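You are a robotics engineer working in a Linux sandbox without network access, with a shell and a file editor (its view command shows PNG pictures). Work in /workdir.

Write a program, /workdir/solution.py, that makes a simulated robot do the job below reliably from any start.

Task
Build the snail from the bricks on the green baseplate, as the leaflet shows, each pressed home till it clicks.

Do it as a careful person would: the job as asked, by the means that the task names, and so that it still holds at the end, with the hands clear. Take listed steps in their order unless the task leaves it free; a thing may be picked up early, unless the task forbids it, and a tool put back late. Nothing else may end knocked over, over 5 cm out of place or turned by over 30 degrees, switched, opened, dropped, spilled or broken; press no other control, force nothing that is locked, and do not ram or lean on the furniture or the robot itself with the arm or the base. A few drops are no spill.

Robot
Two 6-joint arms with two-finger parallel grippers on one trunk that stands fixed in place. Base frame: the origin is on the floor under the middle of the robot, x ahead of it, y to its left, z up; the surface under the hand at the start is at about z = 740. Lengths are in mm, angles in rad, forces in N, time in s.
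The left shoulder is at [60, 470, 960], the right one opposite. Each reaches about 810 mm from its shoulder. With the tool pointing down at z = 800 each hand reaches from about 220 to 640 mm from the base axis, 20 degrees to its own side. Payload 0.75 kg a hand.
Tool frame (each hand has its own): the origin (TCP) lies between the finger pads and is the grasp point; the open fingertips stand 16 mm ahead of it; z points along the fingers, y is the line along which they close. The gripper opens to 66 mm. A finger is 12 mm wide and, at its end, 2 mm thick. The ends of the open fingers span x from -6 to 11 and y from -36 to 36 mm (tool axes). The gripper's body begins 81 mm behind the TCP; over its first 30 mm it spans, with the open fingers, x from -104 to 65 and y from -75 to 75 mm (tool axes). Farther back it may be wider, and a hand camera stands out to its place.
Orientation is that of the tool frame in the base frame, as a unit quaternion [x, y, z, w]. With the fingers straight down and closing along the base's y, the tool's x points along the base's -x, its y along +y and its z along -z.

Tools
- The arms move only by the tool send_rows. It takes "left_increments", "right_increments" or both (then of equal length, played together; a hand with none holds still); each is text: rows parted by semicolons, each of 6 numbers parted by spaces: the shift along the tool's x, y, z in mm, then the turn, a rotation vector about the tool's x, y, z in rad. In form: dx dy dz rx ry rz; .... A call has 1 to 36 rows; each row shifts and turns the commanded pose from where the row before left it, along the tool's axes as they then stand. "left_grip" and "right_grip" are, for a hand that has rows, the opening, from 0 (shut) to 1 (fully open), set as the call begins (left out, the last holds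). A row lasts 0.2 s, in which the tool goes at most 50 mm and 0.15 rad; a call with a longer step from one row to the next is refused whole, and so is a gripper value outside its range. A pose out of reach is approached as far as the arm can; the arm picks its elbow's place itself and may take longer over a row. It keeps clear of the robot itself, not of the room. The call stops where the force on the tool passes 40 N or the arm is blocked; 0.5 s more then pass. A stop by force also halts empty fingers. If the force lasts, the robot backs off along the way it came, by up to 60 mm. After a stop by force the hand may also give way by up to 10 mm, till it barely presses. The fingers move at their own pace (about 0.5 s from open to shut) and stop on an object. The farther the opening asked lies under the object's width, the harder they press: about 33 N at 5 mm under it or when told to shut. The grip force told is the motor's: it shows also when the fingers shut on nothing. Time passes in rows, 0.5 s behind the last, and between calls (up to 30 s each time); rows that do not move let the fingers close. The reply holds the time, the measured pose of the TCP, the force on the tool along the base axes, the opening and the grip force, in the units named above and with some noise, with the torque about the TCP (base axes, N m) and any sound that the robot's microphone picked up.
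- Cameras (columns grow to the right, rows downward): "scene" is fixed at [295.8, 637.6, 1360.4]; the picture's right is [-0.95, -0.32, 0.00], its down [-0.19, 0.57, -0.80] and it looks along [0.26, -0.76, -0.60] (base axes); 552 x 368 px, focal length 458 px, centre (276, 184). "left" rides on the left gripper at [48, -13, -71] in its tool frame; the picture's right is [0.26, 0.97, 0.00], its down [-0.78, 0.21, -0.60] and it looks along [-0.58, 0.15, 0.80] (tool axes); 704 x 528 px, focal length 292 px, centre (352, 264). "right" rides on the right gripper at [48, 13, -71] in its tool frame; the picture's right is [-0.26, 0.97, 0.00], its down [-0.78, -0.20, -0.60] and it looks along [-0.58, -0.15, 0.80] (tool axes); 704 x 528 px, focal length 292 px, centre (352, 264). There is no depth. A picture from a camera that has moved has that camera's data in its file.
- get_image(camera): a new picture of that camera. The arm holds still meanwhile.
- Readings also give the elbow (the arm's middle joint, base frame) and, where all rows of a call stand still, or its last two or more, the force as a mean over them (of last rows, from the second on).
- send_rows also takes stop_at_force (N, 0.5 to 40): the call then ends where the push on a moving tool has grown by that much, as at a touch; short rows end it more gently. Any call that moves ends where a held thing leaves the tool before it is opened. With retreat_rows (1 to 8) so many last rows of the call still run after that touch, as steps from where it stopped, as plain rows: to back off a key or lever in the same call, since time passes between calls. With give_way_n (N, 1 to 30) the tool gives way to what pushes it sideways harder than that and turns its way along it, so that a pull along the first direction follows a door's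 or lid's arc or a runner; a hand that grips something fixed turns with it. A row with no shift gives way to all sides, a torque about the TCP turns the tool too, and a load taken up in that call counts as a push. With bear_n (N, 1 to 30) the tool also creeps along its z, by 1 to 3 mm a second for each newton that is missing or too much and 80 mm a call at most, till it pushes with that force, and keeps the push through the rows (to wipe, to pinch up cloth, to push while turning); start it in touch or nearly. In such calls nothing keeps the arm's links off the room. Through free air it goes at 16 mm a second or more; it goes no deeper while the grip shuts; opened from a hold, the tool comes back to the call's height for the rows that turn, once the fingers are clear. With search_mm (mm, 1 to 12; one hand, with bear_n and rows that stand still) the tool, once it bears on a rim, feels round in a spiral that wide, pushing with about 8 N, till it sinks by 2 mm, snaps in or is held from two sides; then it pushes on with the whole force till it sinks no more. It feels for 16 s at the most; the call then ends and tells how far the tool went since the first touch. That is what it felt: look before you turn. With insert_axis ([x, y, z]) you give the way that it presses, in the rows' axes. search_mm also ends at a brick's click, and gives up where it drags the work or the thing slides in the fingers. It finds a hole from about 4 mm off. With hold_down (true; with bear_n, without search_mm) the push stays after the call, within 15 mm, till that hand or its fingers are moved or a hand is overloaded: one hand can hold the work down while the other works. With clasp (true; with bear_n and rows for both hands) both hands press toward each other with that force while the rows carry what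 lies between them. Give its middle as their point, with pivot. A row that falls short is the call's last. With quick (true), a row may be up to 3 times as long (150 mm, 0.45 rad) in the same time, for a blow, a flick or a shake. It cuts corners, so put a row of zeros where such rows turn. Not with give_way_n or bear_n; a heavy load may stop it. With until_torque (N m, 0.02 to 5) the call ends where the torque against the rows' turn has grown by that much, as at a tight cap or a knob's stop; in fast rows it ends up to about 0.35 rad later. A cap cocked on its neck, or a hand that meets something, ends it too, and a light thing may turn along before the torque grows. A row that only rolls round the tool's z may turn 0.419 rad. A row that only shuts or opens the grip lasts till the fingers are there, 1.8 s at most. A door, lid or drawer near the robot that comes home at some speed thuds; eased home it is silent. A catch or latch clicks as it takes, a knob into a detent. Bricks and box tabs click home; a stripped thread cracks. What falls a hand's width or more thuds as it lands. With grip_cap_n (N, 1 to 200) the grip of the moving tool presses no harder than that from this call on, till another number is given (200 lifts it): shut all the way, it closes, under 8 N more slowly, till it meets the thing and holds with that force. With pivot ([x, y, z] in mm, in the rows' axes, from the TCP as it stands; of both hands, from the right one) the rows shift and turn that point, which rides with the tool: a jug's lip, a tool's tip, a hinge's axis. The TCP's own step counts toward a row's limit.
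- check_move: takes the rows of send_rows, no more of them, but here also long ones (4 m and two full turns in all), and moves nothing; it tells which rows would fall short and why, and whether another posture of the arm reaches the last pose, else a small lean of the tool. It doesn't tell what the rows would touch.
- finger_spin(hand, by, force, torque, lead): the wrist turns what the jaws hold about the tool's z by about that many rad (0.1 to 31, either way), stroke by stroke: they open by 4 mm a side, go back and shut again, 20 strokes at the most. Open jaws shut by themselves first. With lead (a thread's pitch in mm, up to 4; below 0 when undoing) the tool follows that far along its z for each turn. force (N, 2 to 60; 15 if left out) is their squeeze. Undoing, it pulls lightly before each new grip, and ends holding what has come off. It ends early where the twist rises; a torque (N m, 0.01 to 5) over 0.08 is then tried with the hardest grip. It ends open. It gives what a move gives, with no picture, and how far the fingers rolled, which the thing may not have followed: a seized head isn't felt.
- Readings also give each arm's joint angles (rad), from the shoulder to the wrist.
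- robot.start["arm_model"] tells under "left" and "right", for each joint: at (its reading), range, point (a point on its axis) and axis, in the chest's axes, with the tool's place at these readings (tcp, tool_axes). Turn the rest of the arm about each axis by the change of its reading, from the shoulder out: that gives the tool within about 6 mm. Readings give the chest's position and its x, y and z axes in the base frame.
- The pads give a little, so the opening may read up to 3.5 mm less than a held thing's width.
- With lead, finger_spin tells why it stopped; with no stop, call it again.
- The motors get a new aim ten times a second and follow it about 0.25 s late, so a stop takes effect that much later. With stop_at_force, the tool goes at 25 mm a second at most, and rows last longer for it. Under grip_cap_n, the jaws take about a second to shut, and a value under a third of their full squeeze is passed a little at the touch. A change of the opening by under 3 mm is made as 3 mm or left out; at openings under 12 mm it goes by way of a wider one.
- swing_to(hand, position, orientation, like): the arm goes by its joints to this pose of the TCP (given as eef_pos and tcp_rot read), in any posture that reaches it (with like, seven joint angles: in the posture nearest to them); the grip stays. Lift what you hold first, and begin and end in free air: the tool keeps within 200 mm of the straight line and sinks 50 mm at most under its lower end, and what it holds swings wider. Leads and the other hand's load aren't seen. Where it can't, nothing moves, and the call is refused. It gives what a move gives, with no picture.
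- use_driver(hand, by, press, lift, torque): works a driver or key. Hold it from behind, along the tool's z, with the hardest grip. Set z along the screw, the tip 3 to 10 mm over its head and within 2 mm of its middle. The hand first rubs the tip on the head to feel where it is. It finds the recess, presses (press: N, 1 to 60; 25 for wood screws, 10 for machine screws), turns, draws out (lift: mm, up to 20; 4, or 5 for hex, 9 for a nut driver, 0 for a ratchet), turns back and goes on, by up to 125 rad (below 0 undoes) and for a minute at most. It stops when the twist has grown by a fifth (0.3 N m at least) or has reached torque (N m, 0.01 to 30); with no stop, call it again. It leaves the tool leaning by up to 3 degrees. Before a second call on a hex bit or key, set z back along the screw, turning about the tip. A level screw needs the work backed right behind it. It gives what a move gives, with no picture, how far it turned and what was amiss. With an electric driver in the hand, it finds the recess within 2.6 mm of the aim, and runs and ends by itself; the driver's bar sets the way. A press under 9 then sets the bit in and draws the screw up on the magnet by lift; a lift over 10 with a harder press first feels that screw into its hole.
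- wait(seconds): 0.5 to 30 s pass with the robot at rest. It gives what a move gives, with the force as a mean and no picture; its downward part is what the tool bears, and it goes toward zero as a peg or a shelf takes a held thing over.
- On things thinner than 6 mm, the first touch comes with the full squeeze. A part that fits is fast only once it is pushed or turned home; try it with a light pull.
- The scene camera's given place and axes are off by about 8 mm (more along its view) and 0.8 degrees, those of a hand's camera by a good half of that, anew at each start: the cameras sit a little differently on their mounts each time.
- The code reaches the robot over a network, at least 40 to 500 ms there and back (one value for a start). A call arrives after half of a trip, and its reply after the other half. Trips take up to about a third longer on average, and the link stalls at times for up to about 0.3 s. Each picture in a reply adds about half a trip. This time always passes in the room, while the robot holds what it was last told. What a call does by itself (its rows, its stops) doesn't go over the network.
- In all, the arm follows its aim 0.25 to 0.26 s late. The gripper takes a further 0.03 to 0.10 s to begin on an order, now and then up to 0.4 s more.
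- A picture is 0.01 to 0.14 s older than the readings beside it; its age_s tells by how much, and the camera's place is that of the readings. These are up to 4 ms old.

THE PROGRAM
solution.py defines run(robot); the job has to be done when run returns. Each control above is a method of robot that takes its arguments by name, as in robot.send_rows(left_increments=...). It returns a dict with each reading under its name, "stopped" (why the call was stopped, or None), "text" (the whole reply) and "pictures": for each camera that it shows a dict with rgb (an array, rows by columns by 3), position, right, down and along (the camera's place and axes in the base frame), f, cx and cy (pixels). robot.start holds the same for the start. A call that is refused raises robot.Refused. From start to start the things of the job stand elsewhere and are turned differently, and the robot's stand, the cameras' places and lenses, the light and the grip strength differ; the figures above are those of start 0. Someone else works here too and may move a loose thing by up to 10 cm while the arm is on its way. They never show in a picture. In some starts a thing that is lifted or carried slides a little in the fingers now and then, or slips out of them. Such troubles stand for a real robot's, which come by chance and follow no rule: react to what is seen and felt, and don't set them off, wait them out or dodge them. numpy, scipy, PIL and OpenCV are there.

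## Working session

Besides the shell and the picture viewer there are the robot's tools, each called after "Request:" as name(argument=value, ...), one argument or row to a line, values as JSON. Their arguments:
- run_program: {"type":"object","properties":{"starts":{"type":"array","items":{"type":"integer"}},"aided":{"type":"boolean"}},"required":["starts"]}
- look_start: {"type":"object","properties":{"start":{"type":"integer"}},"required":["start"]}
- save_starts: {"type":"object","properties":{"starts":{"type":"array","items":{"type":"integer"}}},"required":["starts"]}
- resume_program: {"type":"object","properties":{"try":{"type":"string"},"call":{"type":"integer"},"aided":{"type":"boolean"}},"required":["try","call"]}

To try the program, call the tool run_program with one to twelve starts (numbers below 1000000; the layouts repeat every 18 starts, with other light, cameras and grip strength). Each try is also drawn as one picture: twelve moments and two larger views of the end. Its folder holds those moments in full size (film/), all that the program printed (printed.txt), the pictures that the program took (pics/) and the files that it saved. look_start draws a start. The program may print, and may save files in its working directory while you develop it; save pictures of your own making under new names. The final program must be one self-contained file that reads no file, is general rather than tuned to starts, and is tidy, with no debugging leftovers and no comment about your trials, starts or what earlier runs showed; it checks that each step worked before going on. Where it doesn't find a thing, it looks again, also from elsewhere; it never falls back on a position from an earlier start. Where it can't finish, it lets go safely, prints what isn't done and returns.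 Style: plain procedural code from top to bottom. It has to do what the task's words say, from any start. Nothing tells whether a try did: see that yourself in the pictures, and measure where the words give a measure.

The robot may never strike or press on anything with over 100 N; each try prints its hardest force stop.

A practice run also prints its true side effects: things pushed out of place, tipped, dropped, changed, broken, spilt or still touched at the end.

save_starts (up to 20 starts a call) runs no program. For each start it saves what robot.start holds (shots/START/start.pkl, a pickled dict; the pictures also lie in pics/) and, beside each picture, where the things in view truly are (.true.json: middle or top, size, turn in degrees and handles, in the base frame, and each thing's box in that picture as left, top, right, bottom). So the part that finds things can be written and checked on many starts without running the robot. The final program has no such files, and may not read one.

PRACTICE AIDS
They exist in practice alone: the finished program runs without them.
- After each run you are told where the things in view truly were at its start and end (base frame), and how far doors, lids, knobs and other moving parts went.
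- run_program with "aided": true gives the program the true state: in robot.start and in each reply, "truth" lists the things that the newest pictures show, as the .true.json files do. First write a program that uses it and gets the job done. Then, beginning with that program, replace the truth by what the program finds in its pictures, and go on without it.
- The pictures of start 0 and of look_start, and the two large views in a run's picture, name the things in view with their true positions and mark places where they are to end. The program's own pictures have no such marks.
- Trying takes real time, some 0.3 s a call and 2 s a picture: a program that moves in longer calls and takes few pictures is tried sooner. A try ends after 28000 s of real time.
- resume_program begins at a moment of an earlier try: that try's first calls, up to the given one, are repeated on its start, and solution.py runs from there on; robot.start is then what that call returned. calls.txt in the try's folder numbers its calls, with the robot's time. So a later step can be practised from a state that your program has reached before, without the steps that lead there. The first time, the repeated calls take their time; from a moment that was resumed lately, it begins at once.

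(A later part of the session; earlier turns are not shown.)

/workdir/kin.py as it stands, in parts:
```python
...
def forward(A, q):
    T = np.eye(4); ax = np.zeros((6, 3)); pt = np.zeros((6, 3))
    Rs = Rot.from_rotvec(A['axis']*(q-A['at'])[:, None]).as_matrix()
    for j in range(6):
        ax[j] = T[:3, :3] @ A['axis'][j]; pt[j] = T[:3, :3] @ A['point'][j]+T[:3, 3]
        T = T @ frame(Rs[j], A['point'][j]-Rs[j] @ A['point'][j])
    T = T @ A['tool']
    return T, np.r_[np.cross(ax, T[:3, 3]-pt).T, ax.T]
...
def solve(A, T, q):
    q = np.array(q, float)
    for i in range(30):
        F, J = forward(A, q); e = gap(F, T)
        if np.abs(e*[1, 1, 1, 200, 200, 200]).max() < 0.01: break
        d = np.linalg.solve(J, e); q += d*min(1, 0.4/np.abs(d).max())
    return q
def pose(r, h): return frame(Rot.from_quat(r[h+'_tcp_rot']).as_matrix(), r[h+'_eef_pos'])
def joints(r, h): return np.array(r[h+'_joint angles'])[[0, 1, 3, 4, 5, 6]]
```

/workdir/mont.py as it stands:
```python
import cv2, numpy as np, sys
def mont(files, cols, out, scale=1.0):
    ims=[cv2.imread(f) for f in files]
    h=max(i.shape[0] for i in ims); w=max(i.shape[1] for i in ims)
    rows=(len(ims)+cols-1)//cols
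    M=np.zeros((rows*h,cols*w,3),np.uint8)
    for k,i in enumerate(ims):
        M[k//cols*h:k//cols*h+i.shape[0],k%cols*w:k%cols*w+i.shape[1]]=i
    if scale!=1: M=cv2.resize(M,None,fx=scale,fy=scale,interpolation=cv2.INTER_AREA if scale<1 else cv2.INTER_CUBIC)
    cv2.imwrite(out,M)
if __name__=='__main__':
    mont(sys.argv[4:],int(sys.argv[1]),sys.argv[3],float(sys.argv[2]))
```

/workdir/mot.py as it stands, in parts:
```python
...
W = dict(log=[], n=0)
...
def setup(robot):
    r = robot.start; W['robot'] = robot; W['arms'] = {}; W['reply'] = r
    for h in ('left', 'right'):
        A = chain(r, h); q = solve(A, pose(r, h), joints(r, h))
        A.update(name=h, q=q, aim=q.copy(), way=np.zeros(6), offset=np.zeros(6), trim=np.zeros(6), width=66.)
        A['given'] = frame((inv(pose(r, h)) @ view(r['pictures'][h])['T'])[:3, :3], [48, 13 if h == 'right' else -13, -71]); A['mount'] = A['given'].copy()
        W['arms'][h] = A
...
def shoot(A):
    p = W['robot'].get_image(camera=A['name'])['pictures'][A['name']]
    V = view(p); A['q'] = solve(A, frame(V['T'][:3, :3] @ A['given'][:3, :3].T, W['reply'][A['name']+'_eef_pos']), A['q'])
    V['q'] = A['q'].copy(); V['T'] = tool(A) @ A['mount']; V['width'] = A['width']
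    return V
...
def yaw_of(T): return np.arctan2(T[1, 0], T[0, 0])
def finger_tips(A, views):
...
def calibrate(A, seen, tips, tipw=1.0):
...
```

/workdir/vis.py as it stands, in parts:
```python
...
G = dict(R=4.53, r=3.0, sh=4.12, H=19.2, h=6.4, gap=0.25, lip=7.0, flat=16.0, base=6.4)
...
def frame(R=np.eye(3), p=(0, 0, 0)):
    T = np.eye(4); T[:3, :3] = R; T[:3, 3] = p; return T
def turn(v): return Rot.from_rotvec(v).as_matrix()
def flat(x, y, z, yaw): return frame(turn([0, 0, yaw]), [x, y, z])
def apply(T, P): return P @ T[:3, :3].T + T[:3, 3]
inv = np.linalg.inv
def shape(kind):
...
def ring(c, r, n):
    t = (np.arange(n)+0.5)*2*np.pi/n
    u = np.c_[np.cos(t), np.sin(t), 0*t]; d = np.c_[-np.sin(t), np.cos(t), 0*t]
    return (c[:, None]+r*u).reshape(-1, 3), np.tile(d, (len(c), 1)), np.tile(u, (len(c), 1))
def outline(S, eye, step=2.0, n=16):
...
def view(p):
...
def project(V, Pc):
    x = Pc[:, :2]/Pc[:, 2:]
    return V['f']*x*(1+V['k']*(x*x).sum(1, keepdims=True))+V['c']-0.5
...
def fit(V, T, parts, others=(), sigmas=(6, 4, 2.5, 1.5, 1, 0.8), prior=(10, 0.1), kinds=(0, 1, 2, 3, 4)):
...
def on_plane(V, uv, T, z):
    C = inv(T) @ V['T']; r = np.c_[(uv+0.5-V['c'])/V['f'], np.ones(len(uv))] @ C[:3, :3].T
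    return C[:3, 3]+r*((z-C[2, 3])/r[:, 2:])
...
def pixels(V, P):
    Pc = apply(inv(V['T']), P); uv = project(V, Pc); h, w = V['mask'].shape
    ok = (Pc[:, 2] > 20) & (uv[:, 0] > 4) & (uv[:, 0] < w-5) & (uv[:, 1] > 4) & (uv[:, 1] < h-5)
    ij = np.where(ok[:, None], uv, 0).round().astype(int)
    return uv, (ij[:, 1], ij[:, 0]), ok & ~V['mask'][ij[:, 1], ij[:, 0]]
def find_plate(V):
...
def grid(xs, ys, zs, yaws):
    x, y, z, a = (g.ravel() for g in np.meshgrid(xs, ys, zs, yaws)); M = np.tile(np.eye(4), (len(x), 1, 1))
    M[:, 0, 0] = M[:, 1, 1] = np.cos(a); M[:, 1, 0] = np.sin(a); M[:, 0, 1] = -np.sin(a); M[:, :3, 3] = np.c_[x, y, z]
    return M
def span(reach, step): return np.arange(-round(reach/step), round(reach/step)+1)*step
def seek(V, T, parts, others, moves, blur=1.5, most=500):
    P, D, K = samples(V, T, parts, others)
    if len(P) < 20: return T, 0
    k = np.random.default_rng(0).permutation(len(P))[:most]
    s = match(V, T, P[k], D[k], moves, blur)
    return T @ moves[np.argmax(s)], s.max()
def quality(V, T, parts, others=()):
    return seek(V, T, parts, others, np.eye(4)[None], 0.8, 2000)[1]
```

View /workdir/v/m.jpg

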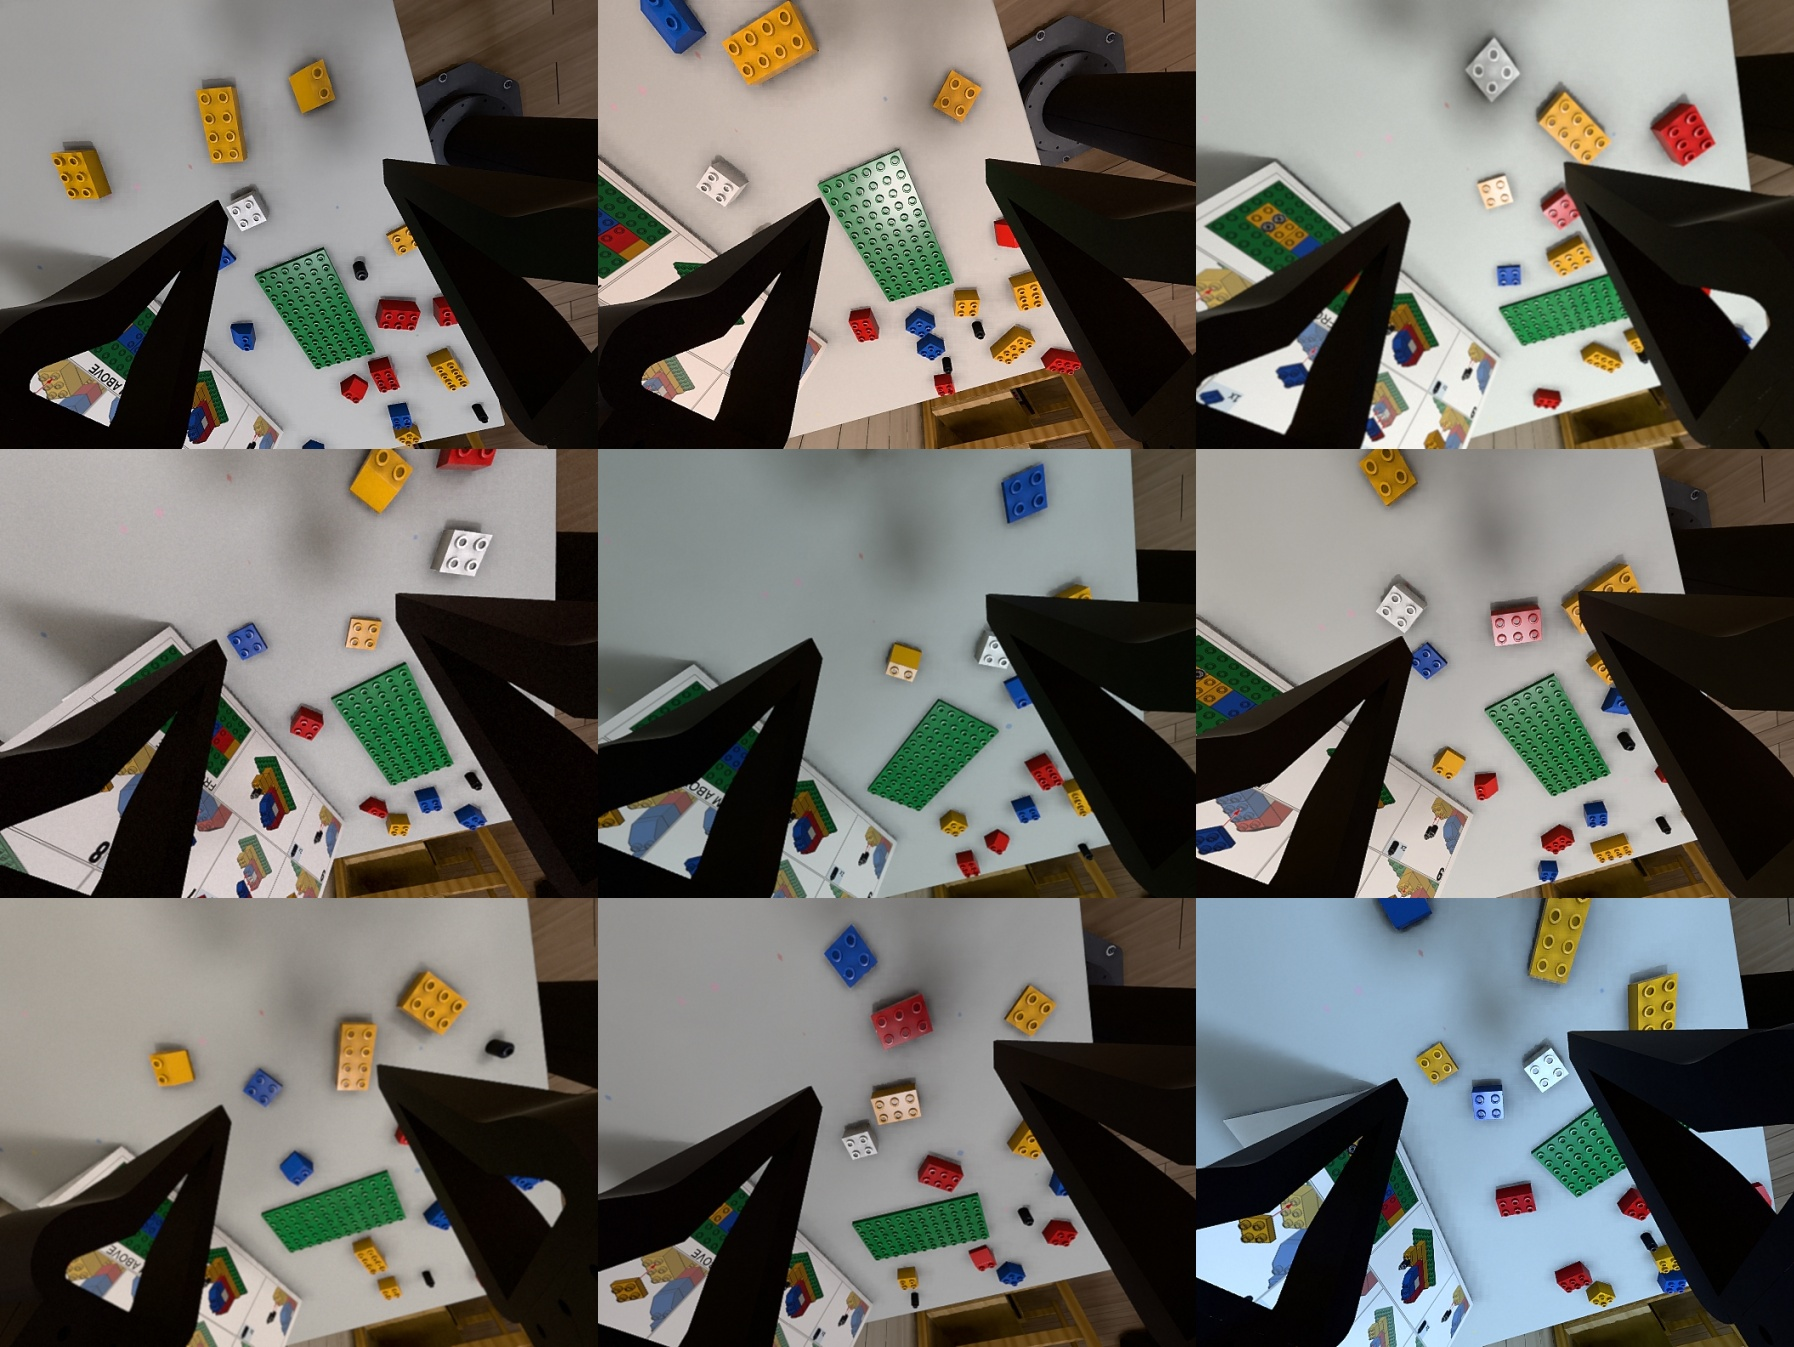

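```bash
cd /workdir; cat > prep.py <<'E'
# calibrate survey logs offline -> views
import pickle, sys, json, glob
import mot
from mot import *
mot.say = lambda *a: print(*a)
np.set_printoptions(precision=1, suppress=True, linewidth=200)
class Rb: pass
out = {}
for s in (0,2,3,4,5,6,8,9,10):
    st, log = pickle.load(open(f'runs/007_start{s}/log.pkl','rb'))
    rb = Rb(); rb.start = st; setup(rb); allv = []
    for h in ('right','left'):
        A = W['arms'][h]; seen = []; views = []
        for hh, r, p in log:
            if hh != h: continue
            W['reply'] = r; A['q'] = solve(A, pose(r,h), joints(r,h)); rb.get_image = lambda camera: dict(pictures={camera:p})
            V = shoot(A); views.append(V); T = find_plate(V)
            if T is None: continue
            T, d = fit(V, T, [(shape('base'), np.eye(4))], sigmas=(2.5, 1.5, 1, .8), prior=(50, .3))
            if seen and np.cos(yaw_of(T)-yaw_of(seen[0][0]['T'] @ seen[0][1])) < 0: T = T @ flat(0, 0, 0, np.pi)
            seen.append((V, inv(V['T']) @ T, (d['J'].T*d['conf']) @ d['J']))
        print(s, h, len(seen), end=' ')
        if seen: P = calibrate(A, seen, finger_tips(A, views))
        for V in views: allv.append((h, dict(rgb=V['rgb'], T=forward(A, V['q']+A['offset'])[0] @ A['mount'], f=V['f'], c=V['c'])))
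    out[s] = allv
pickle.dump(out, open('v/survey.pkl','wb'))
E
python prep.py
```

```text
0 right 5 calibrated right cost 6.3 [-0.   0.2  0.  -2.4  1.7 -2.3] [ 2.8 -0.5 -3.9] [-0.5  0.6 -0. ] tips [-0.  0.  0. -0.] [527.2 -92.9 740. ]
0 left 2 calibrated left cost 2.6 [ 0.   0.1  0.1 -2.7  0.5  0.6] [-2.4 -1.7  1.6] [-0.1  0.1 -0.1] tips [ 0.   0.1 -0.  -0.1] [536.8 -74.4 739.6]
2 right 4 calibrated right cost 6.1 [-0.   0.4 -0.6  1.2 -0.9 -0.4] [ 3.  -2.4 -4.7] [-0.5  0.2 -0.4] tips [ 0.   0.7 -0.1 -0.6] [ 519.4 -181.2  740.8]
2 left 2 calibrated left cost 1.2 [ 0.   0.1 -0.1  1.8 -0.4  2.6] [-1.6 -0.9 -3.2] [-0.  -0.1  0.1] tips [ 0.  -0.1 -0.   0.2] [ 508.5 -192.8  740. ]
3 right 3 calibrated right cost 6.5 [-0.  -0.1  0.2  2.8 -1.1  0.5] [ 2.2  5.7 -2.7] [-0.2  0.1 -0.1] tips [ 0.   0.1  0.  -0.2] [478.1  -0.2 739.8]
3 left 3 calibrated left cost 4.6 [-0.  -0.1  0.2 -0.9  0.5 -2.4] [-4.5 -0.9 -6.2] [0.6 0.4 0. ] tips [-0.  -0.   0.   0.1] [486.7  -8.  740.3]
4 right 5 calibrated right cost 10.4 [-0.  -0.   0.5  1.  -1.7 -3. ] [-3.3 -3.5  0.5] [ 0.1 -0.4  0.1] tips [ 0.  -0.2 -0.   0.2] [427.  -52.3 738.4]
4 left 3 calibrated left cost 1.6 [-0.  -0.1  0.2 -0.3  0.1 -0.5] [ 1.4 -3.1 -0.1] [ 0.1  0.  -0.1] tips [-0.1  0.2  0.1 -0.3] [422.4 -52.8 739.8]
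5 right 4 calibrated right cost 4.4 [-0.   0.2  0.1  0.   0.8 -3.5] [-3.  -1.9 -1.9] [-0.3  0.2 -0.1] tips [ 0.1  0.1 -0.1 -0.1] [512.6 -55.8 738.5]
5 left 2 calibrated left cost 4.2 [-0.   0.   0.4 -2.4  2.6 -2.6] [ 4.   0.6 -4.2] [ 0.3  0.2 -0.4] tips [-0.2  0.6  0.2 -0.7] [514.8 -51.3 739.8]
6 right 3 calibrated right cost 3.0 [-0.   0.2  0.   1.4  1.5  0. ] [-5.2  0.4 -1. ] [ 0.1 -0.  -0.1] tips [ 0.1  0.1 -0.1 -0.1] [474.6 -67.  738.8]
6 left 3 calibrated left cost 3.7 [ 0.   0.   0.1 -2.6 -0.  -1.1] [ 1.3  0.3 -7.5] [-0.1  0.1 -0.1] tips [-0.1  0.2  0.1 -0.2] [488.  -64.3 739.5]
8 right 4 calibrated right cost 13.2 [-0.   0.   0.1  0.8 -1.2 -0.7] [ 7.7  0.5 -7.6] [-1.6  0.6  0.2] tips [-0.2 -0.5  0.2  0.4] [530.4 -40.9 740. ]
8 left 3 calibrated left cost 3.5 [ 0.   0.2  0.1 -1.5 -2.3 -0.9] [ 5.8 -2.3 -2.4] [-0.1  0.1 -0.1] tips [-0.2  0.2  0.2 -0.2] [541.6 -44.7 740.8]
9 right 4 calibrated right cost 7.1 [-0.  -0.2 -0.   0.8 -1.6 -3.9] [-4.9 -3.9  1.5] [-0.9  0.3 -0.3] tips [ 0.1  0.5 -0.1 -0.4] [550.7  -0.8 740.8]
9 left 3 calibrated left cost 2.8 [ 0.   0.   0.2 -1.7 -0.1 -0.6] [-5.2 -0.6  0.7] [ 0.2  0.2 -0.3] tips [-0.1  0.4  0.1 -0.4] [551.2   0.6 740.3]
10 right 1 calibrated right cost 1.8 [-0.   0.2  0.2 -0.2  0.8 -0.3] [-7.2  2.8 -5. ] [-0.1  0.   0.3] tips [-0.1 -0.4  0.1  0.4] [ 377. -118.  740.]
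10 left 2 calibrated left cost 1.8 [ 0.  -0.2 -0.  -0.8 -1.8  0.9] [-2.8  3.6 -2.2] [ 0.1  0.  -0.1] tips [-0.1  0.2  0.1 -0.2] [ 393.3 -118.5  740.9]
```

```bash
cd /workdir; cat > det.py <<'E'
from vis import *
COLOURS = ['table', 'yellow', 'red', 'blue', 'white', 'black', 'green']
def surfaces(V):
    img = V['img']
    gx, gy = cv2.Sobel(img, -1, 1, 0)/8, cv2.Sobel(img, -1, 0, 1)/8
    smooth = lambda a: cv2.GaussianBlur(a, (0, 0), 1.0)
    edge = np.sqrt((smooth(gx)**2+smooth(gy)**2).sum(2))
    rgb = smooth(V['rgb'].astype(np.float32))+4
    calm = (edge < 1.8) & ~V['mask'] & (rgb.max(2) < 1.8*rgb.min(2)) & (rgb.max(2) > 50)
    calm = cv2.morphologyEx(calm.astype(np.uint8), cv2.MORPH_OPEN, np.ones((3, 3)))
    _, lab, stats, _ = cv2.connectedComponentsWithStats(calm, connectivity=4)
    table = lab == 1+np.argmax(stats[1:, 4])
    n = rgb/np.median(rgb[table], 0)
    hue, sat, val = cv2.split(cv2.cvtColor(n.astype(np.float32), cv2.COLOR_RGB2HSV))
    label = np.full(table.shape, 4, np.uint8)
    label[table] = 0
    vivid = sat > 0.25
    label[vivid] = np.select([hue < 15, hue < 70, hue < 180, hue < 280], [2, 1, 6, 3], 2)[vivid]
    label[val < 0.27] = 5
    label[V['mask']] = 7
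    return label
if __name__ == '__main__':
    import pickle
    data = pickle.load(open('v/survey.pkl', 'rb')); ims = []
    pal = np.array([[160,160,160],[0,220,255],[0,0,255],[255,80,0],[255,255,255],[0,0,0],[0,160,0],[90,0,90]], np.uint8)
    for s in data:
        h, d = data[s][2 if s % 2 == 0 else 7]; T = d['T']
        V = view(dict(rgb=d['rgb'], right=T[:3,0], down=T[:3,1], along=T[:3,2], position=T[:3,3], f=d['f'], cx=d['c'][0], cy=d['c'][1]))
        ims.append(cv2.resize(pal[surfaces(V)], None, fx=.8, fy=.8, interpolation=cv2.INTER_AREA))
    cv2.imwrite('v/m.png', np.vstack([np.hstack(ims[i:i+3]) for i in (0,3,6)]))
E
python det.py
```

```text
(no output)
```

View /workdir/v/m.png

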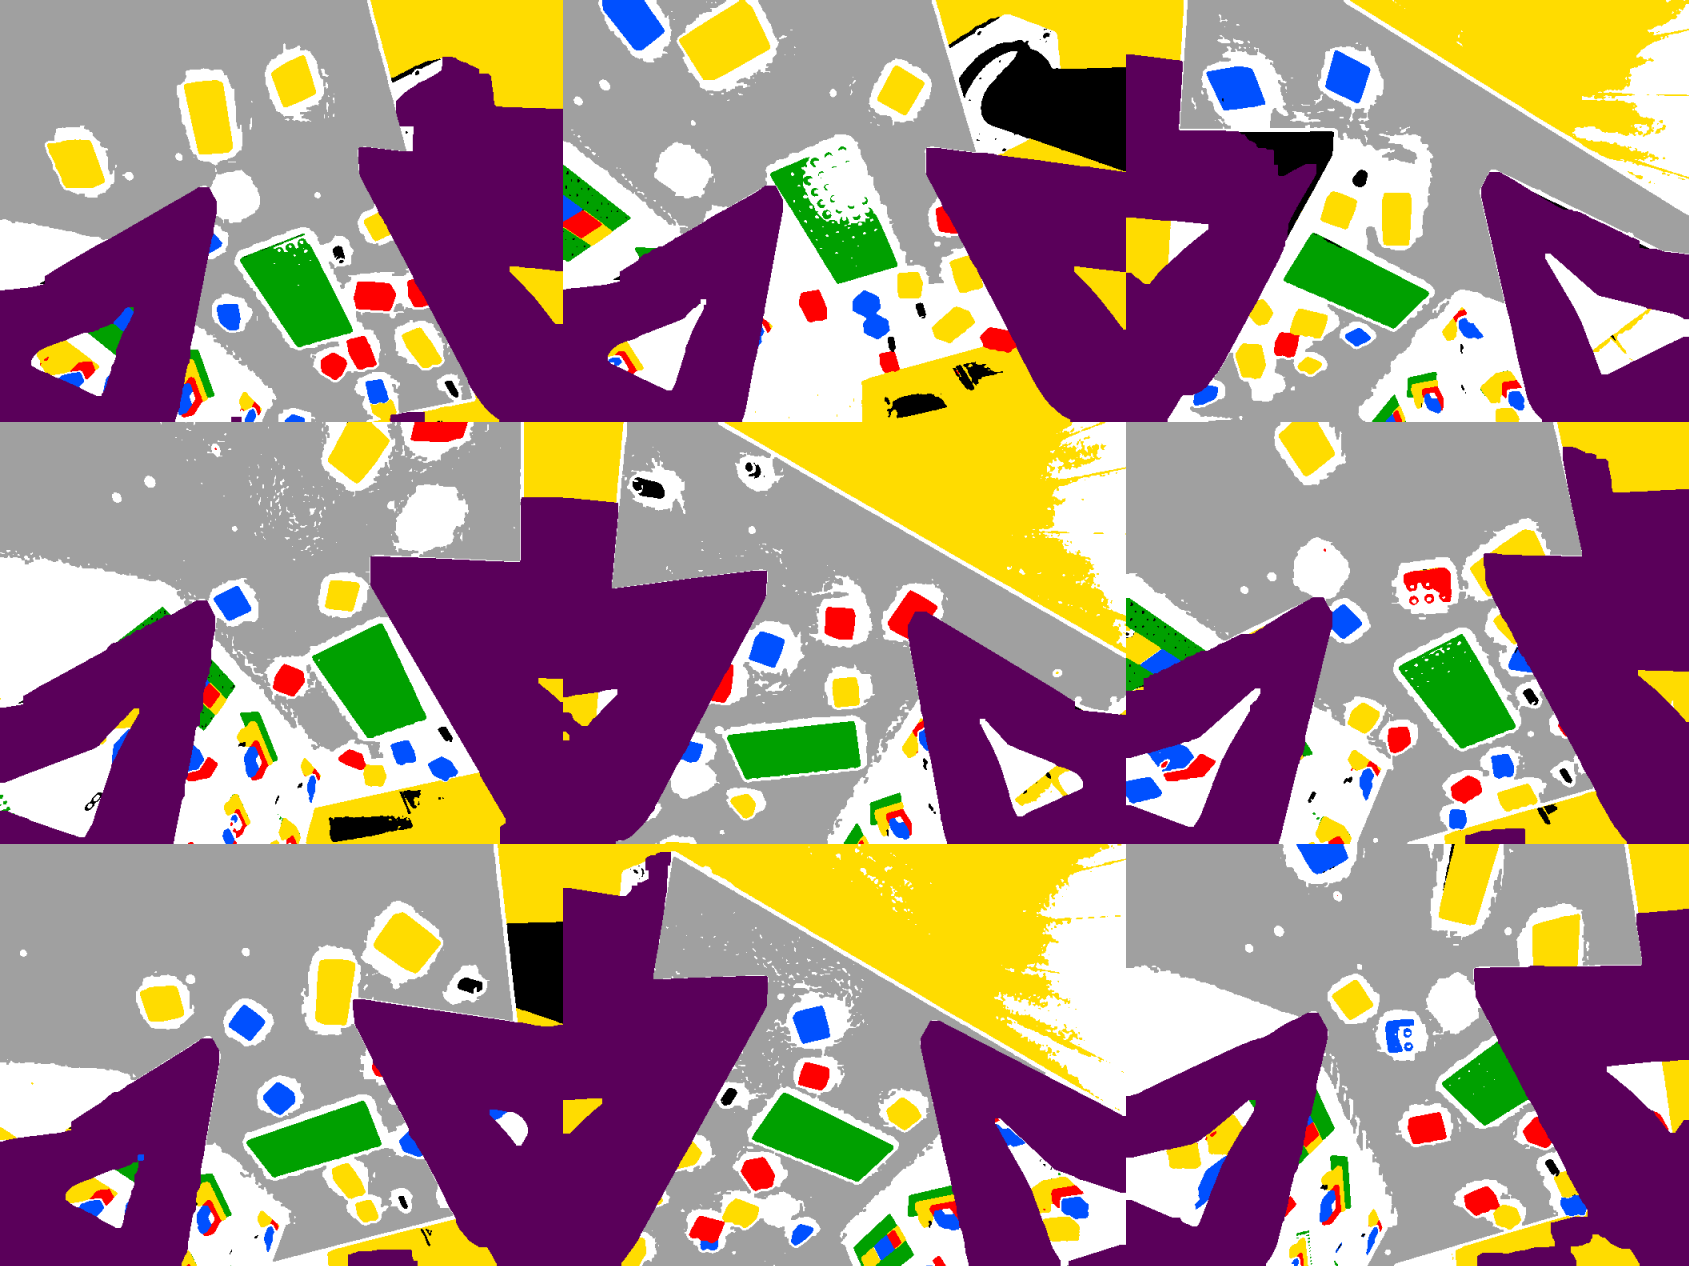

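```bash
cd /workdir; cat > det.py <<'E'
from vis import *
KINDS = dict(yellow=('slope', '2x4', '2x3', '2x2', 'plate'), red=('2x3', '2x2', 'slope'), blue=('2x2', 'slope', 'plate'), white=('2x2',), black=('round',))
SHAPES = {k: shape(k) for k in ('slope', '2x4', '2x3', '2x2', 'plate', 'round', 'base')}
I4 = np.eye(4)
def morph(m, op, n): return cv2.morphologyEx(m.astype(np.uint8), op, cv2.getStructuringElement(cv2.MORPH_ELLIPSE, (n, n))) > 0
def surfaces(V):
    img = V['img']
    gx, gy = cv2.Sobel(img, -1, 1, 0)/8, cv2.Sobel(img, -1, 0, 1)/8
    smooth = lambda a, s=1.0: cv2.GaussianBlur(a, (0, 0), s)
    edge = np.sqrt((smooth(gx, .7)**2+smooth(gy, .7)**2).sum(2))
    rgb = smooth(V['rgb'].astype(np.float32))+4
    calm = morph((edge < 3) & ~V['mask'] & (rgb.max(2) < 1.8*rgb.min(2)) & (rgb.max(2) > 50), cv2.MORPH_OPEN, 5)
    _, lab, stats, _ = cv2.connectedComponentsWithStats(calm.astype(np.uint8), connectivity=4)
    table = lab == 1+np.argmax(stats[1:, 4])
    hue, sat, val = cv2.split(cv2.cvtColor((rgb/np.median(rgb[table], 0)).astype(np.float32), cv2.COLOR_RGB2HSV))
    black = (val < 0.33) & (sat < 0.5) & ~V['mask']
    vivid = (sat > 0.2) & ~black & ~V['mask']
    out = dict(table=table & ~vivid, black=black, yellow=vivid & (hue > 15) & (hue < 70), red=vivid & ((hue < 15) | (hue > 300)), blue=vivid & (hue > 190) & (hue < 270), green=vivid & (hue > 80) & (hue < 180))
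    pale = ~morph(vivid | black | V['mask'], cv2.MORPH_DILATE, 7)
    out['white'] = morph(morph(pale & (edge > 4.5), cv2.MORPH_CLOSE, 13) & pale, cv2.MORPH_OPEN, 13)
    return out
def silhouette(V, S, T):
    P = np.r_[S['corners'], ring(S['studs']+[0, 0, G['sh']], G['R'], 8)[0]] if S['kind'] != 'round' else ring(np.array([[0, 0, 0], [0, 0, S['h']+2]]), S['a'], 12)[0]
    m = np.zeros(V['mask'].shape, np.uint8)
    cv2.fillConvexPoly(m, cv2.convexHull(project(V, apply(inv(V['T']) @ T, P)).round().clip(-3000, 3000).astype(np.int32)), 1)
    return m > 0
def hypothesis(V, S, xy, blur):
    period = dict(slope=4, round=0.01).get(S['kind'], 1 if S['a'] == S['b'] else 2)*np.pi/2
    best = (None, -1)
    for yaw in np.arange(0, period, np.pi/24):
        T = flat(*xy.mean(0), 740, yaw); moves = np.tile(I4, (len(xy), 1, 1)); moves[:, :2, 3] = (xy-xy.mean(0)) @ T[:2, :2]
        got = seek(V, T, [(S, I4)], (), moves, blur, 200)
        if got[1] > best[1]: best = got
    return fit(V, best[0], [(S, I4)], sigmas=(2*blur, 2, 1.2, 0.8), prior=(2, .015))[0]
def find_bricks(V, far=400, log=None):
    V['surface'] = F = surfaces(V); eye = V['T'][:3, 3]; found = []
    for colour, kinds in KINDS.items():
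        n, lab = cv2.connectedComponents(morph(morph(F[colour], cv2.MORPH_CLOSE, 5), cv2.MORPH_OPEN, 3).astype(np.uint8))
        for i in range(1, n):
            blob = lab == i; v, u = np.nonzero(blob)
            P = on_plane(V, np.c_[u, v], I4, 752); c = P.mean(0); dist = np.linalg.norm(c-eye)
            area = len(u)*(((c-eye) @ V['T'][:3, 2])/V['f'])**2
            if dist > far or (eye[2]-752) < 0.5*dist or (c-eye) @ V['T'][:3, 2] < 0 or not (70 if colour == 'black' else 300) < area < 9000 or np.ptp(P, axis=0).max() > 150: continue
            options = []
            for kind in kinds:
                S = SHAPES[kind]; reach = np.maximum(8, np.ptp(P, axis=0)[:2]/2-S['b'])
                xy = c[:2]+grid(span(reach[0], 2), span(reach[1], 2), [0], [0])[:, :2, 3]
                T = hypothesis(V, S, xy, 1.5 if dist > 200 else 3.0)
                hull = silhouette(V, S, T); seen = hull & ~V['mask']
                q = quality(V, T, [(S, I4)]); iou = (seen & blob).sum()/(seen | blob).sum(); cover = (seen & blob).sum()/max(1, seen.sum())
                P_ = outline(S, apply(inv(T), eye))[0]; whole = pixels(V, apply(T, P_))[2].mean()
                options.append(dict(colour=colour, kind=kind, T=T, q=q, iou=iou, cover=cover, whole=whole, dist=dist))
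            found.append(options)
    return found
if __name__ == '__main__':
    import pickle, json, glob, time, sys
    data = pickle.load(open('v/survey.pkl', 'rb')); res = {}
    for s in data:
        t0 = time.time()
        for k, (h, d) in enumerate(data[s]):
            T = d['T']
            V = view(dict(rgb=d['rgb'], right=T[:3,0], down=T[:3,1], along=T[:3,2], position=T[:3,3], f=d['f'], cx=d['c'][0], cy=d['c'][1]))
            res[s, k] = find_bricks(V)
        print(s, time.time()-t0, sum(len(res[s, k]) for k in range(9)))
    pickle.dump(res, open('v/found.pkl', 'wb'))
E
OMP_NUM_THREADS=1 python det.py
cat > ev.py <<'E'
import pickle, json, glob, numpy as np
from det import *
def truth(s):
    out = {}
    for f in glob.glob(f'shots/{s}/pics/*.true.json'):
        d = json.load(open(f)); th = d if isinstance(d, list) else d.get('things', d)
        for t in th:
            n = t['name']; c = t.get('centre', t.get('middle'))
            if 'base plate' in n or not ('brick' in n or 'building' in n) or 'leaflet' in n: continue
            kind = 'slope' if 'slope' in n else 'plate' if 'plate' in n else 'round' if 'round' in n else '2x4' if 'four' in n else '2x3' if 'three' in n else '2x2'
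            out[tuple(c[:2])] = (n.split()[0], kind, np.array(c[:2]), t.get('yaw'))
    return list(out.values())
if __name__ == '__main__':
  res = pickle.load(open('v/found.pkl', 'rb')); good = []; wrong = []; false = []; marg = []
  for (s, k), found in res.items():
    tr = truth(s)
    for opts in found:
        opts.sort(key=lambda o: -(o['q']+0.5*o['iou'])); o = opts[0]
        t = min(tr, key=lambda t: np.linalg.norm(t[2]-o['T'][:2, 3])); d = np.linalg.norm(t[2]-o['T'][:2, 3])
        row = (s, k, o['colour'], o['kind'], t[0], t[1], *[round(float(o[x]), 2) for x in ('q', 'iou', 'whole')], int(o['dist']), int(d), o['T'][:2, 3].round().tolist())
        (false if d > 28 else good if (t[0], t[1]) == (o['colour'], o['kind']) else wrong).append(row)
  for c in KINDS:
    g = np.array([r[6:9] for r in good if r[2] == c and r[8] > .85]); print(c, len(g), np.percentile(g, [0, 5, 50], axis=0).T.round(2).tolist() if len(g) else '')
  print('wrong', len(wrong)); [print(r) for r in wrong if r[8] > .75 and r[6] > .5]
  print('false', len(false)); [print(r) for r in false if r[8] > .75 and r[6] > .5 and r[2] != 'black']
  print([(r[0], r[6], r[7], r[8], r[-1]) for r in false if r[2] == 'black' and r[8] > .75][:40])
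E
python ev.py
```

```text
0 15.378185510635376 71
2 11.6725332736969 79
3 13.217648267745972 83
4 14.540640354156494 102
5 10.267141580581665 69
6 12.229819536209106 91
8 11.755756378173828 67
9 14.750095129013062 76
10 13.994566440582275 92
yellow 118 [[0.54, 0.59, 0.7], [0.45, 0.87, 0.93], [0.86, 0.96, 1.0]]
red 84 [[0.54, 0.57, 0.68], [0.76, 0.91, 0.95], [0.88, 0.95, 1.0]]
blue 82 [[0.45, 0.58, 0.69], [0.5, 0.88, 0.94], [0.89, 1.0, 1.0]]
white 27 [[0.56, 0.58, 0.67], [0.54, 0.56, 0.69], [0.86, 0.92, 1.0]]
black 4 [[0.67, 0.68, 0.73], [0.39, 0.44, 0.78], [1.0, 1.0, 1.0]]
wrong 48
(0, 7, 'yellow', 'slope', 'yellow', '2x2', 0.65, 0.91, 1.0, 255, 11, [500.0, 235.0])
(3, 2, 'blue', 'slope', 'blue', 'plate', 0.53, 0.9, 1.0, 334, 13, [521.0, -107.0])
(4, 1, 'yellow', '2x2', 'yellow', '2x4', 0.83, 0.92, 0.78, 239, 18, [426.0, -446.0])
(5, 4, 'black', 'round', 'white', '2x2', 0.61, 0.0, 0.96, 254, 7, [391.0, -184.0])
(9, 8, 'blue', 'slope', 'blue', '2x2', 0.76, 0.9, 1.0, 244, 5, [453.0, 164.0])
(10, 2, 'black', 'round', 'yellow', '2x4', 0.57, 0.01, 1.0, 255, 11, [365.0, -340.0])
(10, 6, 'yellow', '2x2', 'yellow', '2x4', 0.73, 0.96, 0.81, 328, 25, [405.0, 126.0])
false 284
(2, 2, 'white', '2x2', 'yellow', 'plate', 0.59, 0.3, 1.0, 266, 102, [480.0, -245.0])
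(2, 3, 'white', '2x2', 'red', 'slope', 0.54, 0.39, 1.0, 265, 103, [490.0, -150.0])
(6, 3, 'white', '2x2', 'red', '2x3', 0.53, 0.35, 1.0, 262, 96, [473.0, -150.0])
(10, 0, 'blue', 'plate', 'blue', 'slope', 0.79, 0.93, 1.0, 254, 78, [490.0, -484.0])
(10, 1, 'blue', 'plate', 'blue', 'slope', 0.86, 0.94, 1.0, 267, 78, [493.0, -483.0])
[(0, 0.17, 0.08, 1.0, [529.0, -301.0]), (0, 0.68, 0.73, 1.0, [449.0, -143.0]), (0, 0.2, 0.24, 0.97, [320.0, -299.0]), (0, 0.78, 0.68, 1.0, [449.0, -142.0]), (0, 0.75, 0.52, 1.0, [449.0, -143.0]), (0, 0.81, 0.6, 1.0, [371.0, 218.0]), (0, 0.58, 0.63, 1.0, [461.0, -129.0]), (2, 0.19, 0.15, 1.0, [312.0, -430.0]), (2, 0.34, 0.13, 1.0, [324.0, -362.0]), (2, 0.3, 0.52, 0.83, [278.0, -335.0]), (2, 0.27, 0.08, 1.0, [314.0, -289.0]), (2, 0.37, 0.03, 1.0, [308.0, -203.0]), (2, 0.7, 0.69, 1.0, [487.0, 22.0]), (2, 0.24, 0.41, 1.0, [332.0, -134.0]), (2, 0.27, 0.0, 1.0, [316.0, -69.0]), (2, 0.77, 0.64, 1.0, [488.0, 23.0]), (2, 0.69, 0.68, 1.0, [566.0, 83.0]), (2, 0.09, 0.07, 1.0, [324.0, 372.0]), (2, 0.62, 0.64, 1.0, [561.0, 71.0]), (2, 0.66, 0.66, 1.0, [561.0, 71.0]), (2, 0.68, 0.66, 1.0, [481.0, 11.0]), (2, 0.24, 0.0, 1.0, [314.0, 63.0]), (2, 0.74, 0.66, 1.0, [561.0, 71.0]), (2, 0.76, 0.66, 1.0, [481.0, 10.0]), (3, 0.01, 0.06, 1.0, [236.0, -127.0]), (3, 0.72, 0.58, 1.0, [342.0, -34.0]), (3, 0.32, 0.26, 1.0, [732.0, -160.0]), (3, 0.57, 0.57, 1.0, [415.0, 158.0]), (3, 0.16, 0.2, 1.0, [297.0, 370.0]), (3, 0.59, 0.65, 1.0, [426.0, 147.0]), (3, 0.38, 0.19, 1.0, [343.0, 303.0]), (3, 0.19, 0.26, 0.83, [382.0, 267.0]), (3, 0.77, 0.74, 1.0, [427.0, 149.0]), (3, 0.19, 0.07, 1.0, [380.0, 178.0]), (3, 0.88, 0.85, 1.0, [427.0, 150.0]), (3, 0.17, 0.11, 1.0, [354.0, 73.0]), (4, 0.09, 0.28, 1.0, [611.0, -306.0]), (4, 0.22, 0.12, 0.81, [233.0, -157.0]), (4, 0.03, 0.29, 0.94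, [232.0, -122.0]), (4, 0.19, 0.21, 1.0, [231.0, -82.0])]
```

```bash
cd /workdir; ls runs/020_start1/pics | grep png | head -50 | tr '\n' ' '; python mont.py 3 0.85 v/m.jpg $(ls runs/020_start1/pics/*right.png | sed -n '9p;10p;11p;14p;16p;17p')
```

```text
000_left.png 000_right.png 000_scene.png 004_right.png 006_right.png 009_right.png 012_right.png 014_right.png 017_right.png 020_right.png 023_right.png 028_right.png 031_right.png 034_right.png 038_right.png 053_right.png 058_right.png 063_right.png 075_right.png 078_right.png 083_right.png 085_right.png 100_right.png 103_right.png 115_right.png 119_right.png 133_right.png 136_right.png 140_right.png 144_right.png 149_right.png 164_right.png 167_right.png 172_right.png 174_right.png 187_right.png 190_right.png 195_right.png 198_right.png 204_right.png 208_right.png 212_right.png 226_right.png 228_right.png 232_right.png 235_right.png 242_right.png 247_right.png 251_right.png 261_right.png 
```

View /workdir/v/m.jpg

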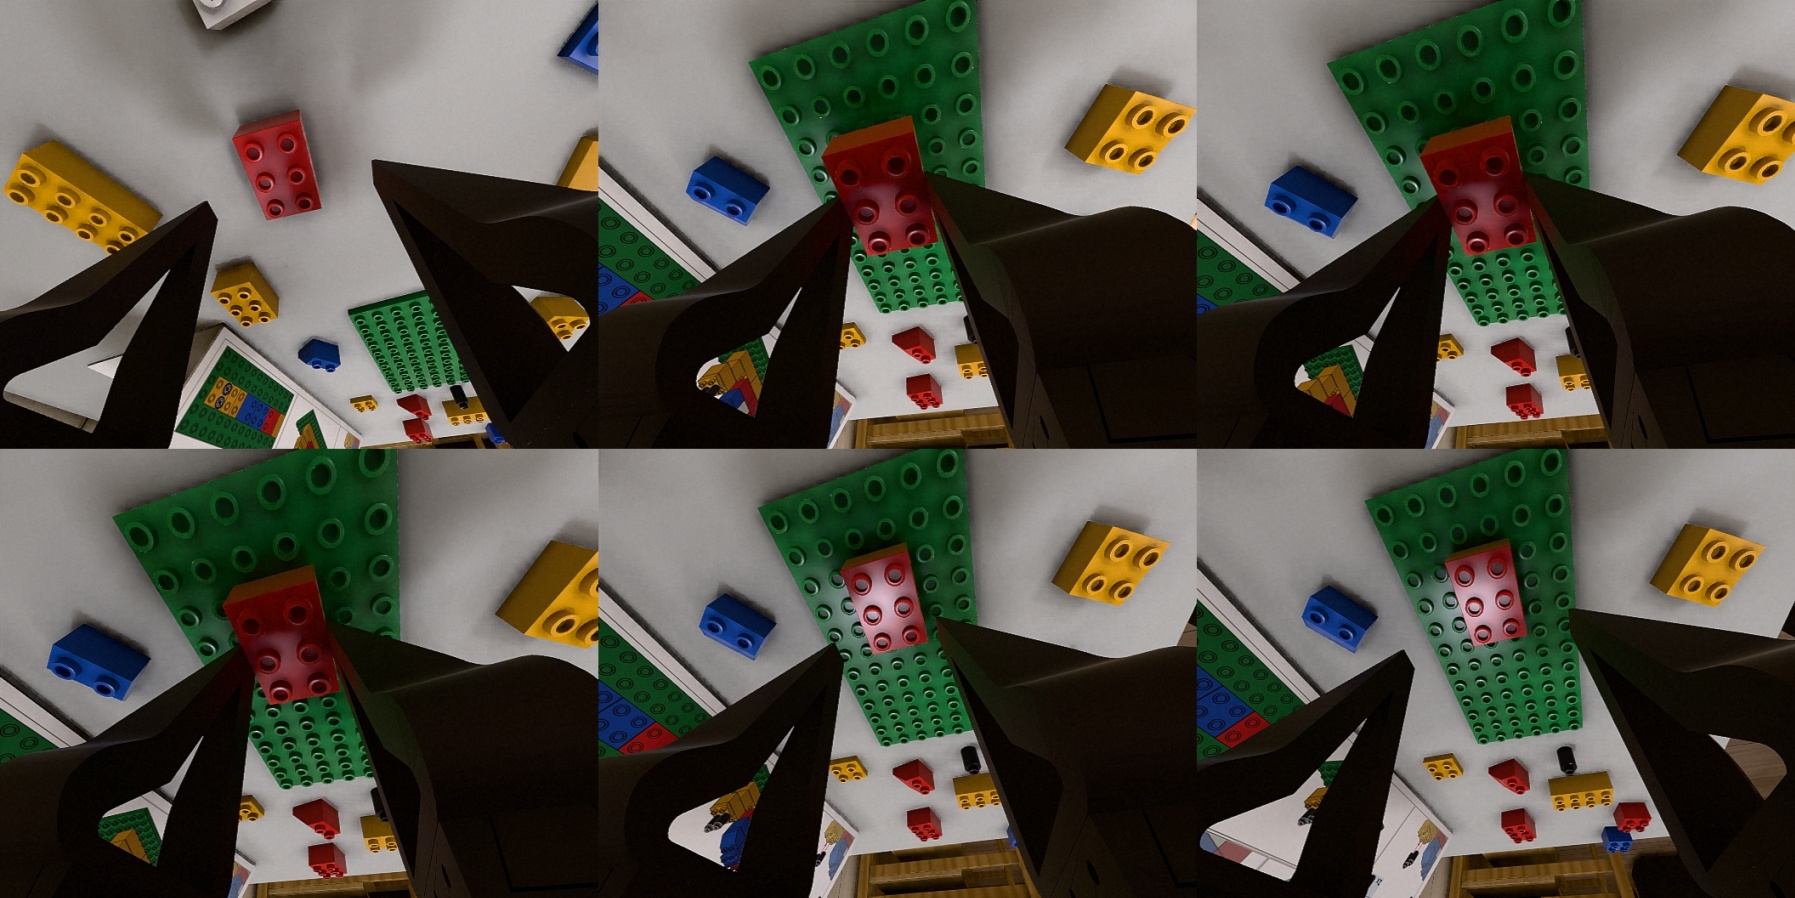

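```bash
cd /workdir; head -2 runs/020_start1/out.txt | cut -c1-200; cat > t10.py <<'E'
from det import *
import json, glob
from scipy.optimize import minimize
fs = sorted(glob.glob('runs/020_start1/pics/*right.png'))
import re
line = open('runs/020_start1/out.txt').read().split('\n')[1]
br = [np.array(b.split(), float) for b in re.findall(r'\[([^\]]*)\]', line)]
import pickle
from kin import *
st = pickle.load(open('shots/1/start.pkl','rb'))
given = frame((inv(pose(st,'right')) @ view(st['pictures']['right'])['T'])[:3,:3], [48,13,-71])
M = frame(turn(np.radians(br[2])), br[1]) @ given
p = st['pictures']['right']; V0 = view(p)
def load(ids):
    im = np.max([cv2.GaussianBlur(cv2.imread(fs[i]), (0,0), 1).max(2) for i in ids], 0)
    d = morph(im < 62, cv2.MORPH_OPEN, 3).astype(np.uint8); n, lab = cv2.connectedComponents(d); m = np.isin(lab, np.setdiff1d(lab[-1], [0])).astype(np.uint8)
    cs, _ = cv2.findContours(np.pad(m, 1, constant_values=0), cv2.RETR_EXTERNAL, cv2.CHAIN_APPROX_NONE); out = np.zeros_like(m); cv2.fillPoly(out, [c-1 for c in cs], 1)
    return out
sets = [(66, load([1,2,3,4,5,6,7,8])), (40.7, load([15, 28, 39, 47]))]
print([f[-13:-10] for f in fs])
def render(x, w):
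    lv = x.reshape(-1, 4); m = np.zeros((528, 704), np.uint8)
    for s in (-1, 1):
        for a, b in zip(lv, lv[1:]):
            P = np.array([[xx, s*(w/2+yy), z] for z, x0, x1, y1 in (a, b) for xx in (x0, x1) for yy in (0, y1)])
            Pc = apply(inv(M), P); Pc[:, 2] = Pc[:, 2].clip(3)
            cv2.fillConvexPoly(m, cv2.convexHull((project(V0, Pc)*16).clip(-6e4, 6e4).astype(np.int32)), 255, cv2.LINE_AA, 4)
    return m/255
x0 = np.array([[16, -6, 7, 2], [-25, -14, 14, 18], [-50, -20, 22, 30]], float).ravel()
def cost(d):
    x = x0+d; x[0] = 16
    return sum((np.abs(render(x, w)-m)*np.where(m, 2, 1))[150:440].sum() for w, m in sets)/1000+0.002*(d*d).sum()
d = np.zeros(12)
for k in range(3): d = minimize(cost, d, method='Nelder-Mead', options=dict(initial_simplex=d+np.r_[np.zeros((1,12)), np.eye(12)*3], maxfev=900)).x; print(cost(d))
x = x0+d; x[0] = 16; print(x.reshape(-1,4).round(1))
cv2.imwrite('v/m.png', np.hstack([np.dstack([m*255, render(x, w)*255, render(x, w)*255]) for w, m in sets]).astype(np.uint8))
E
python t10.py
```

```text
  35.7 calibrated right cost 6.4 [ 0.    0.31 -0.62  0.64 -1.26  3.77] [ 1.5   3.48 -1.06] [-0.16 -0.24  0.02] tips [-1.37  1.66  3.33  0.97] [ 473.29 -146.16  740.43]
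  35.7 calibrated right cost 7.9 [ 0.    0.35 -0.66  0.62 -1.24  3.74] [ 1.65  3.73 -2.62] [-0.09 -0.26  0.07] tips [-0.39 -0.16  1.45 -0.38] [ 473.28 -146.24  741.81]
['000', '004', '006', '009', '012', '014', '017', '020', '023', '028', '031', '034', '038', '053', '058', '063', '075', '078', '083', '085', '100', '103', '115', '119', '133', '136', '140', '144', '149', '164', '167', '172', '174', '187', '190', '195', '198', '204', '208', '212', '226', '228', '232', '235', '242', '247', '251', '261']
30.572125604778744
29.892046404462846
29.88125105885704
[[ 16.   -0.5   6.    4.3]
 [-38.8 -12.8  18.2  25.4]
 [-53.7 -12.2  31.4  36.2]]
```

View /workdir/v/m.png

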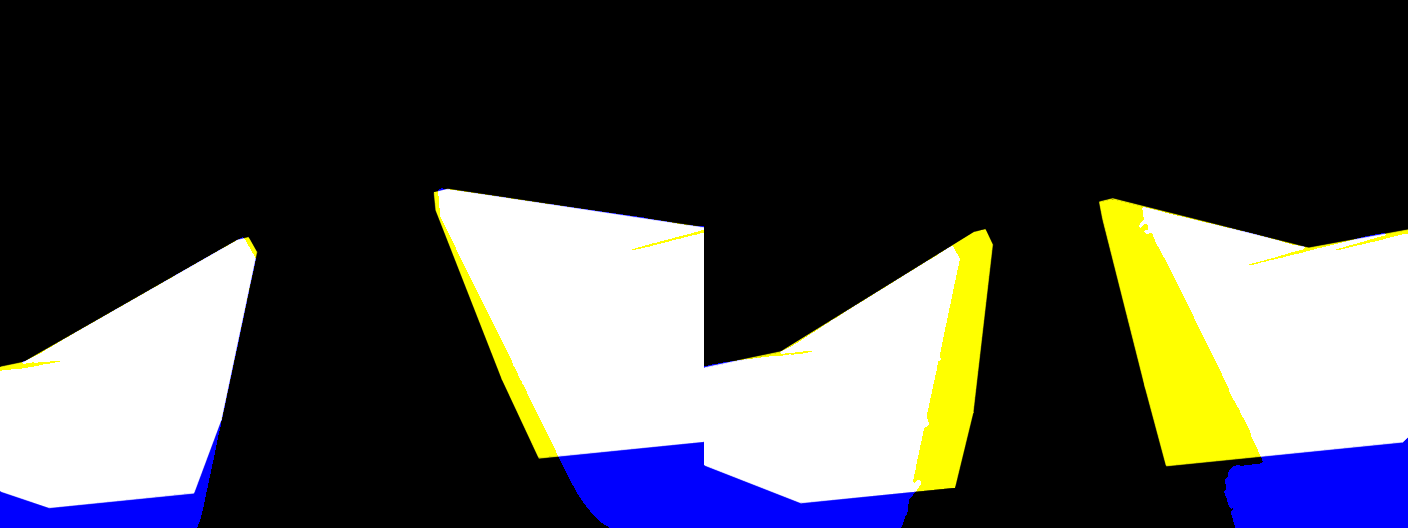

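```bash
cd /workdir; cut -c1-260 runs/019_start2/out.txt | sed -n '13,24p'
```

```text
  63.7 roll+ [  0.  -17.   -5.7   4.3  -0.1   1.7]
  63.7 [-2.7 -2.7 -2.6 -2.5 -2.5 -1.9 -1.9 -1.9 -1.9 -1.9 -1.9 -2.1 -2.5 -2.5 -2.2 -2.2 -2.2 -2.2]
  63.7 [-1.2 -1.2 -1.2 -1.1 -1.1 -0.   0.1  0.1  0.1  0.1  0.1  0.1  0.3  0.3  1.9  1.9  1.9  1.9]
  63.7 [-12.2 -12.2 -12.2 -12.2 -12.3 -12.7 -12.8 -12.9 -12.9 -13.  -13.1 -13.2 -13.1 -13.2 -13.2 -13.3 -13.3 -13.4]
  80.2 elbow+ [  0.  -17.   -6.7   0.3   4.9   2.7]
  80.2 [-2.2 -2.2 -2.2 -2.7 -3.1 -3.2 -3.2 -3.4 -4.2 -4.5 -4.6 -4.9 -5.2 -5.4 -6.9 -7.2 -7.2 -7.4 -7.6 -8. ]
  80.2 [1.9 1.9 2.  2.  2.7 2.7 2.7 2.6 2.5 2.4 2.4 2.5 2.4 2.4 2.4 2.3 2.3 2.4 2.3 2.2]
  80.2 [-13.5 -13.6 -13.7 -14.7 -15.1 -15.2 -15.2 -15.3 -15.7 -16.  -16.1 -16.4 -16.7 -16.8 -18.2 -18.2 -18.2 -18.3 -18.5 -19.2]
  93.4 w+ [  1.  -17.   -6.7   2.3   2.9  -4.3]
  93.4 [-8.2 -8.3 -8.3 -8.3 -8.4 -8.5 -8.6 -8.7 -8.7 -8.7 -8.7 -8.7 -8.6 -8.6 -8.7 -8.6]
  93.4 [2.2 2.3 2.3 2.3 2.9 2.9 3.  3.9 4.  4.  4.1 4.8 4.8 4.9 5.  6.1]
  93.4 [-19.3 -19.3 -19.4 -19.4 -19.5 -19.6 -19.6 -19.6 -19.5 -19.5 -19.5 -19.6 -19.6 -19.6 -19.6 -19.6]
```

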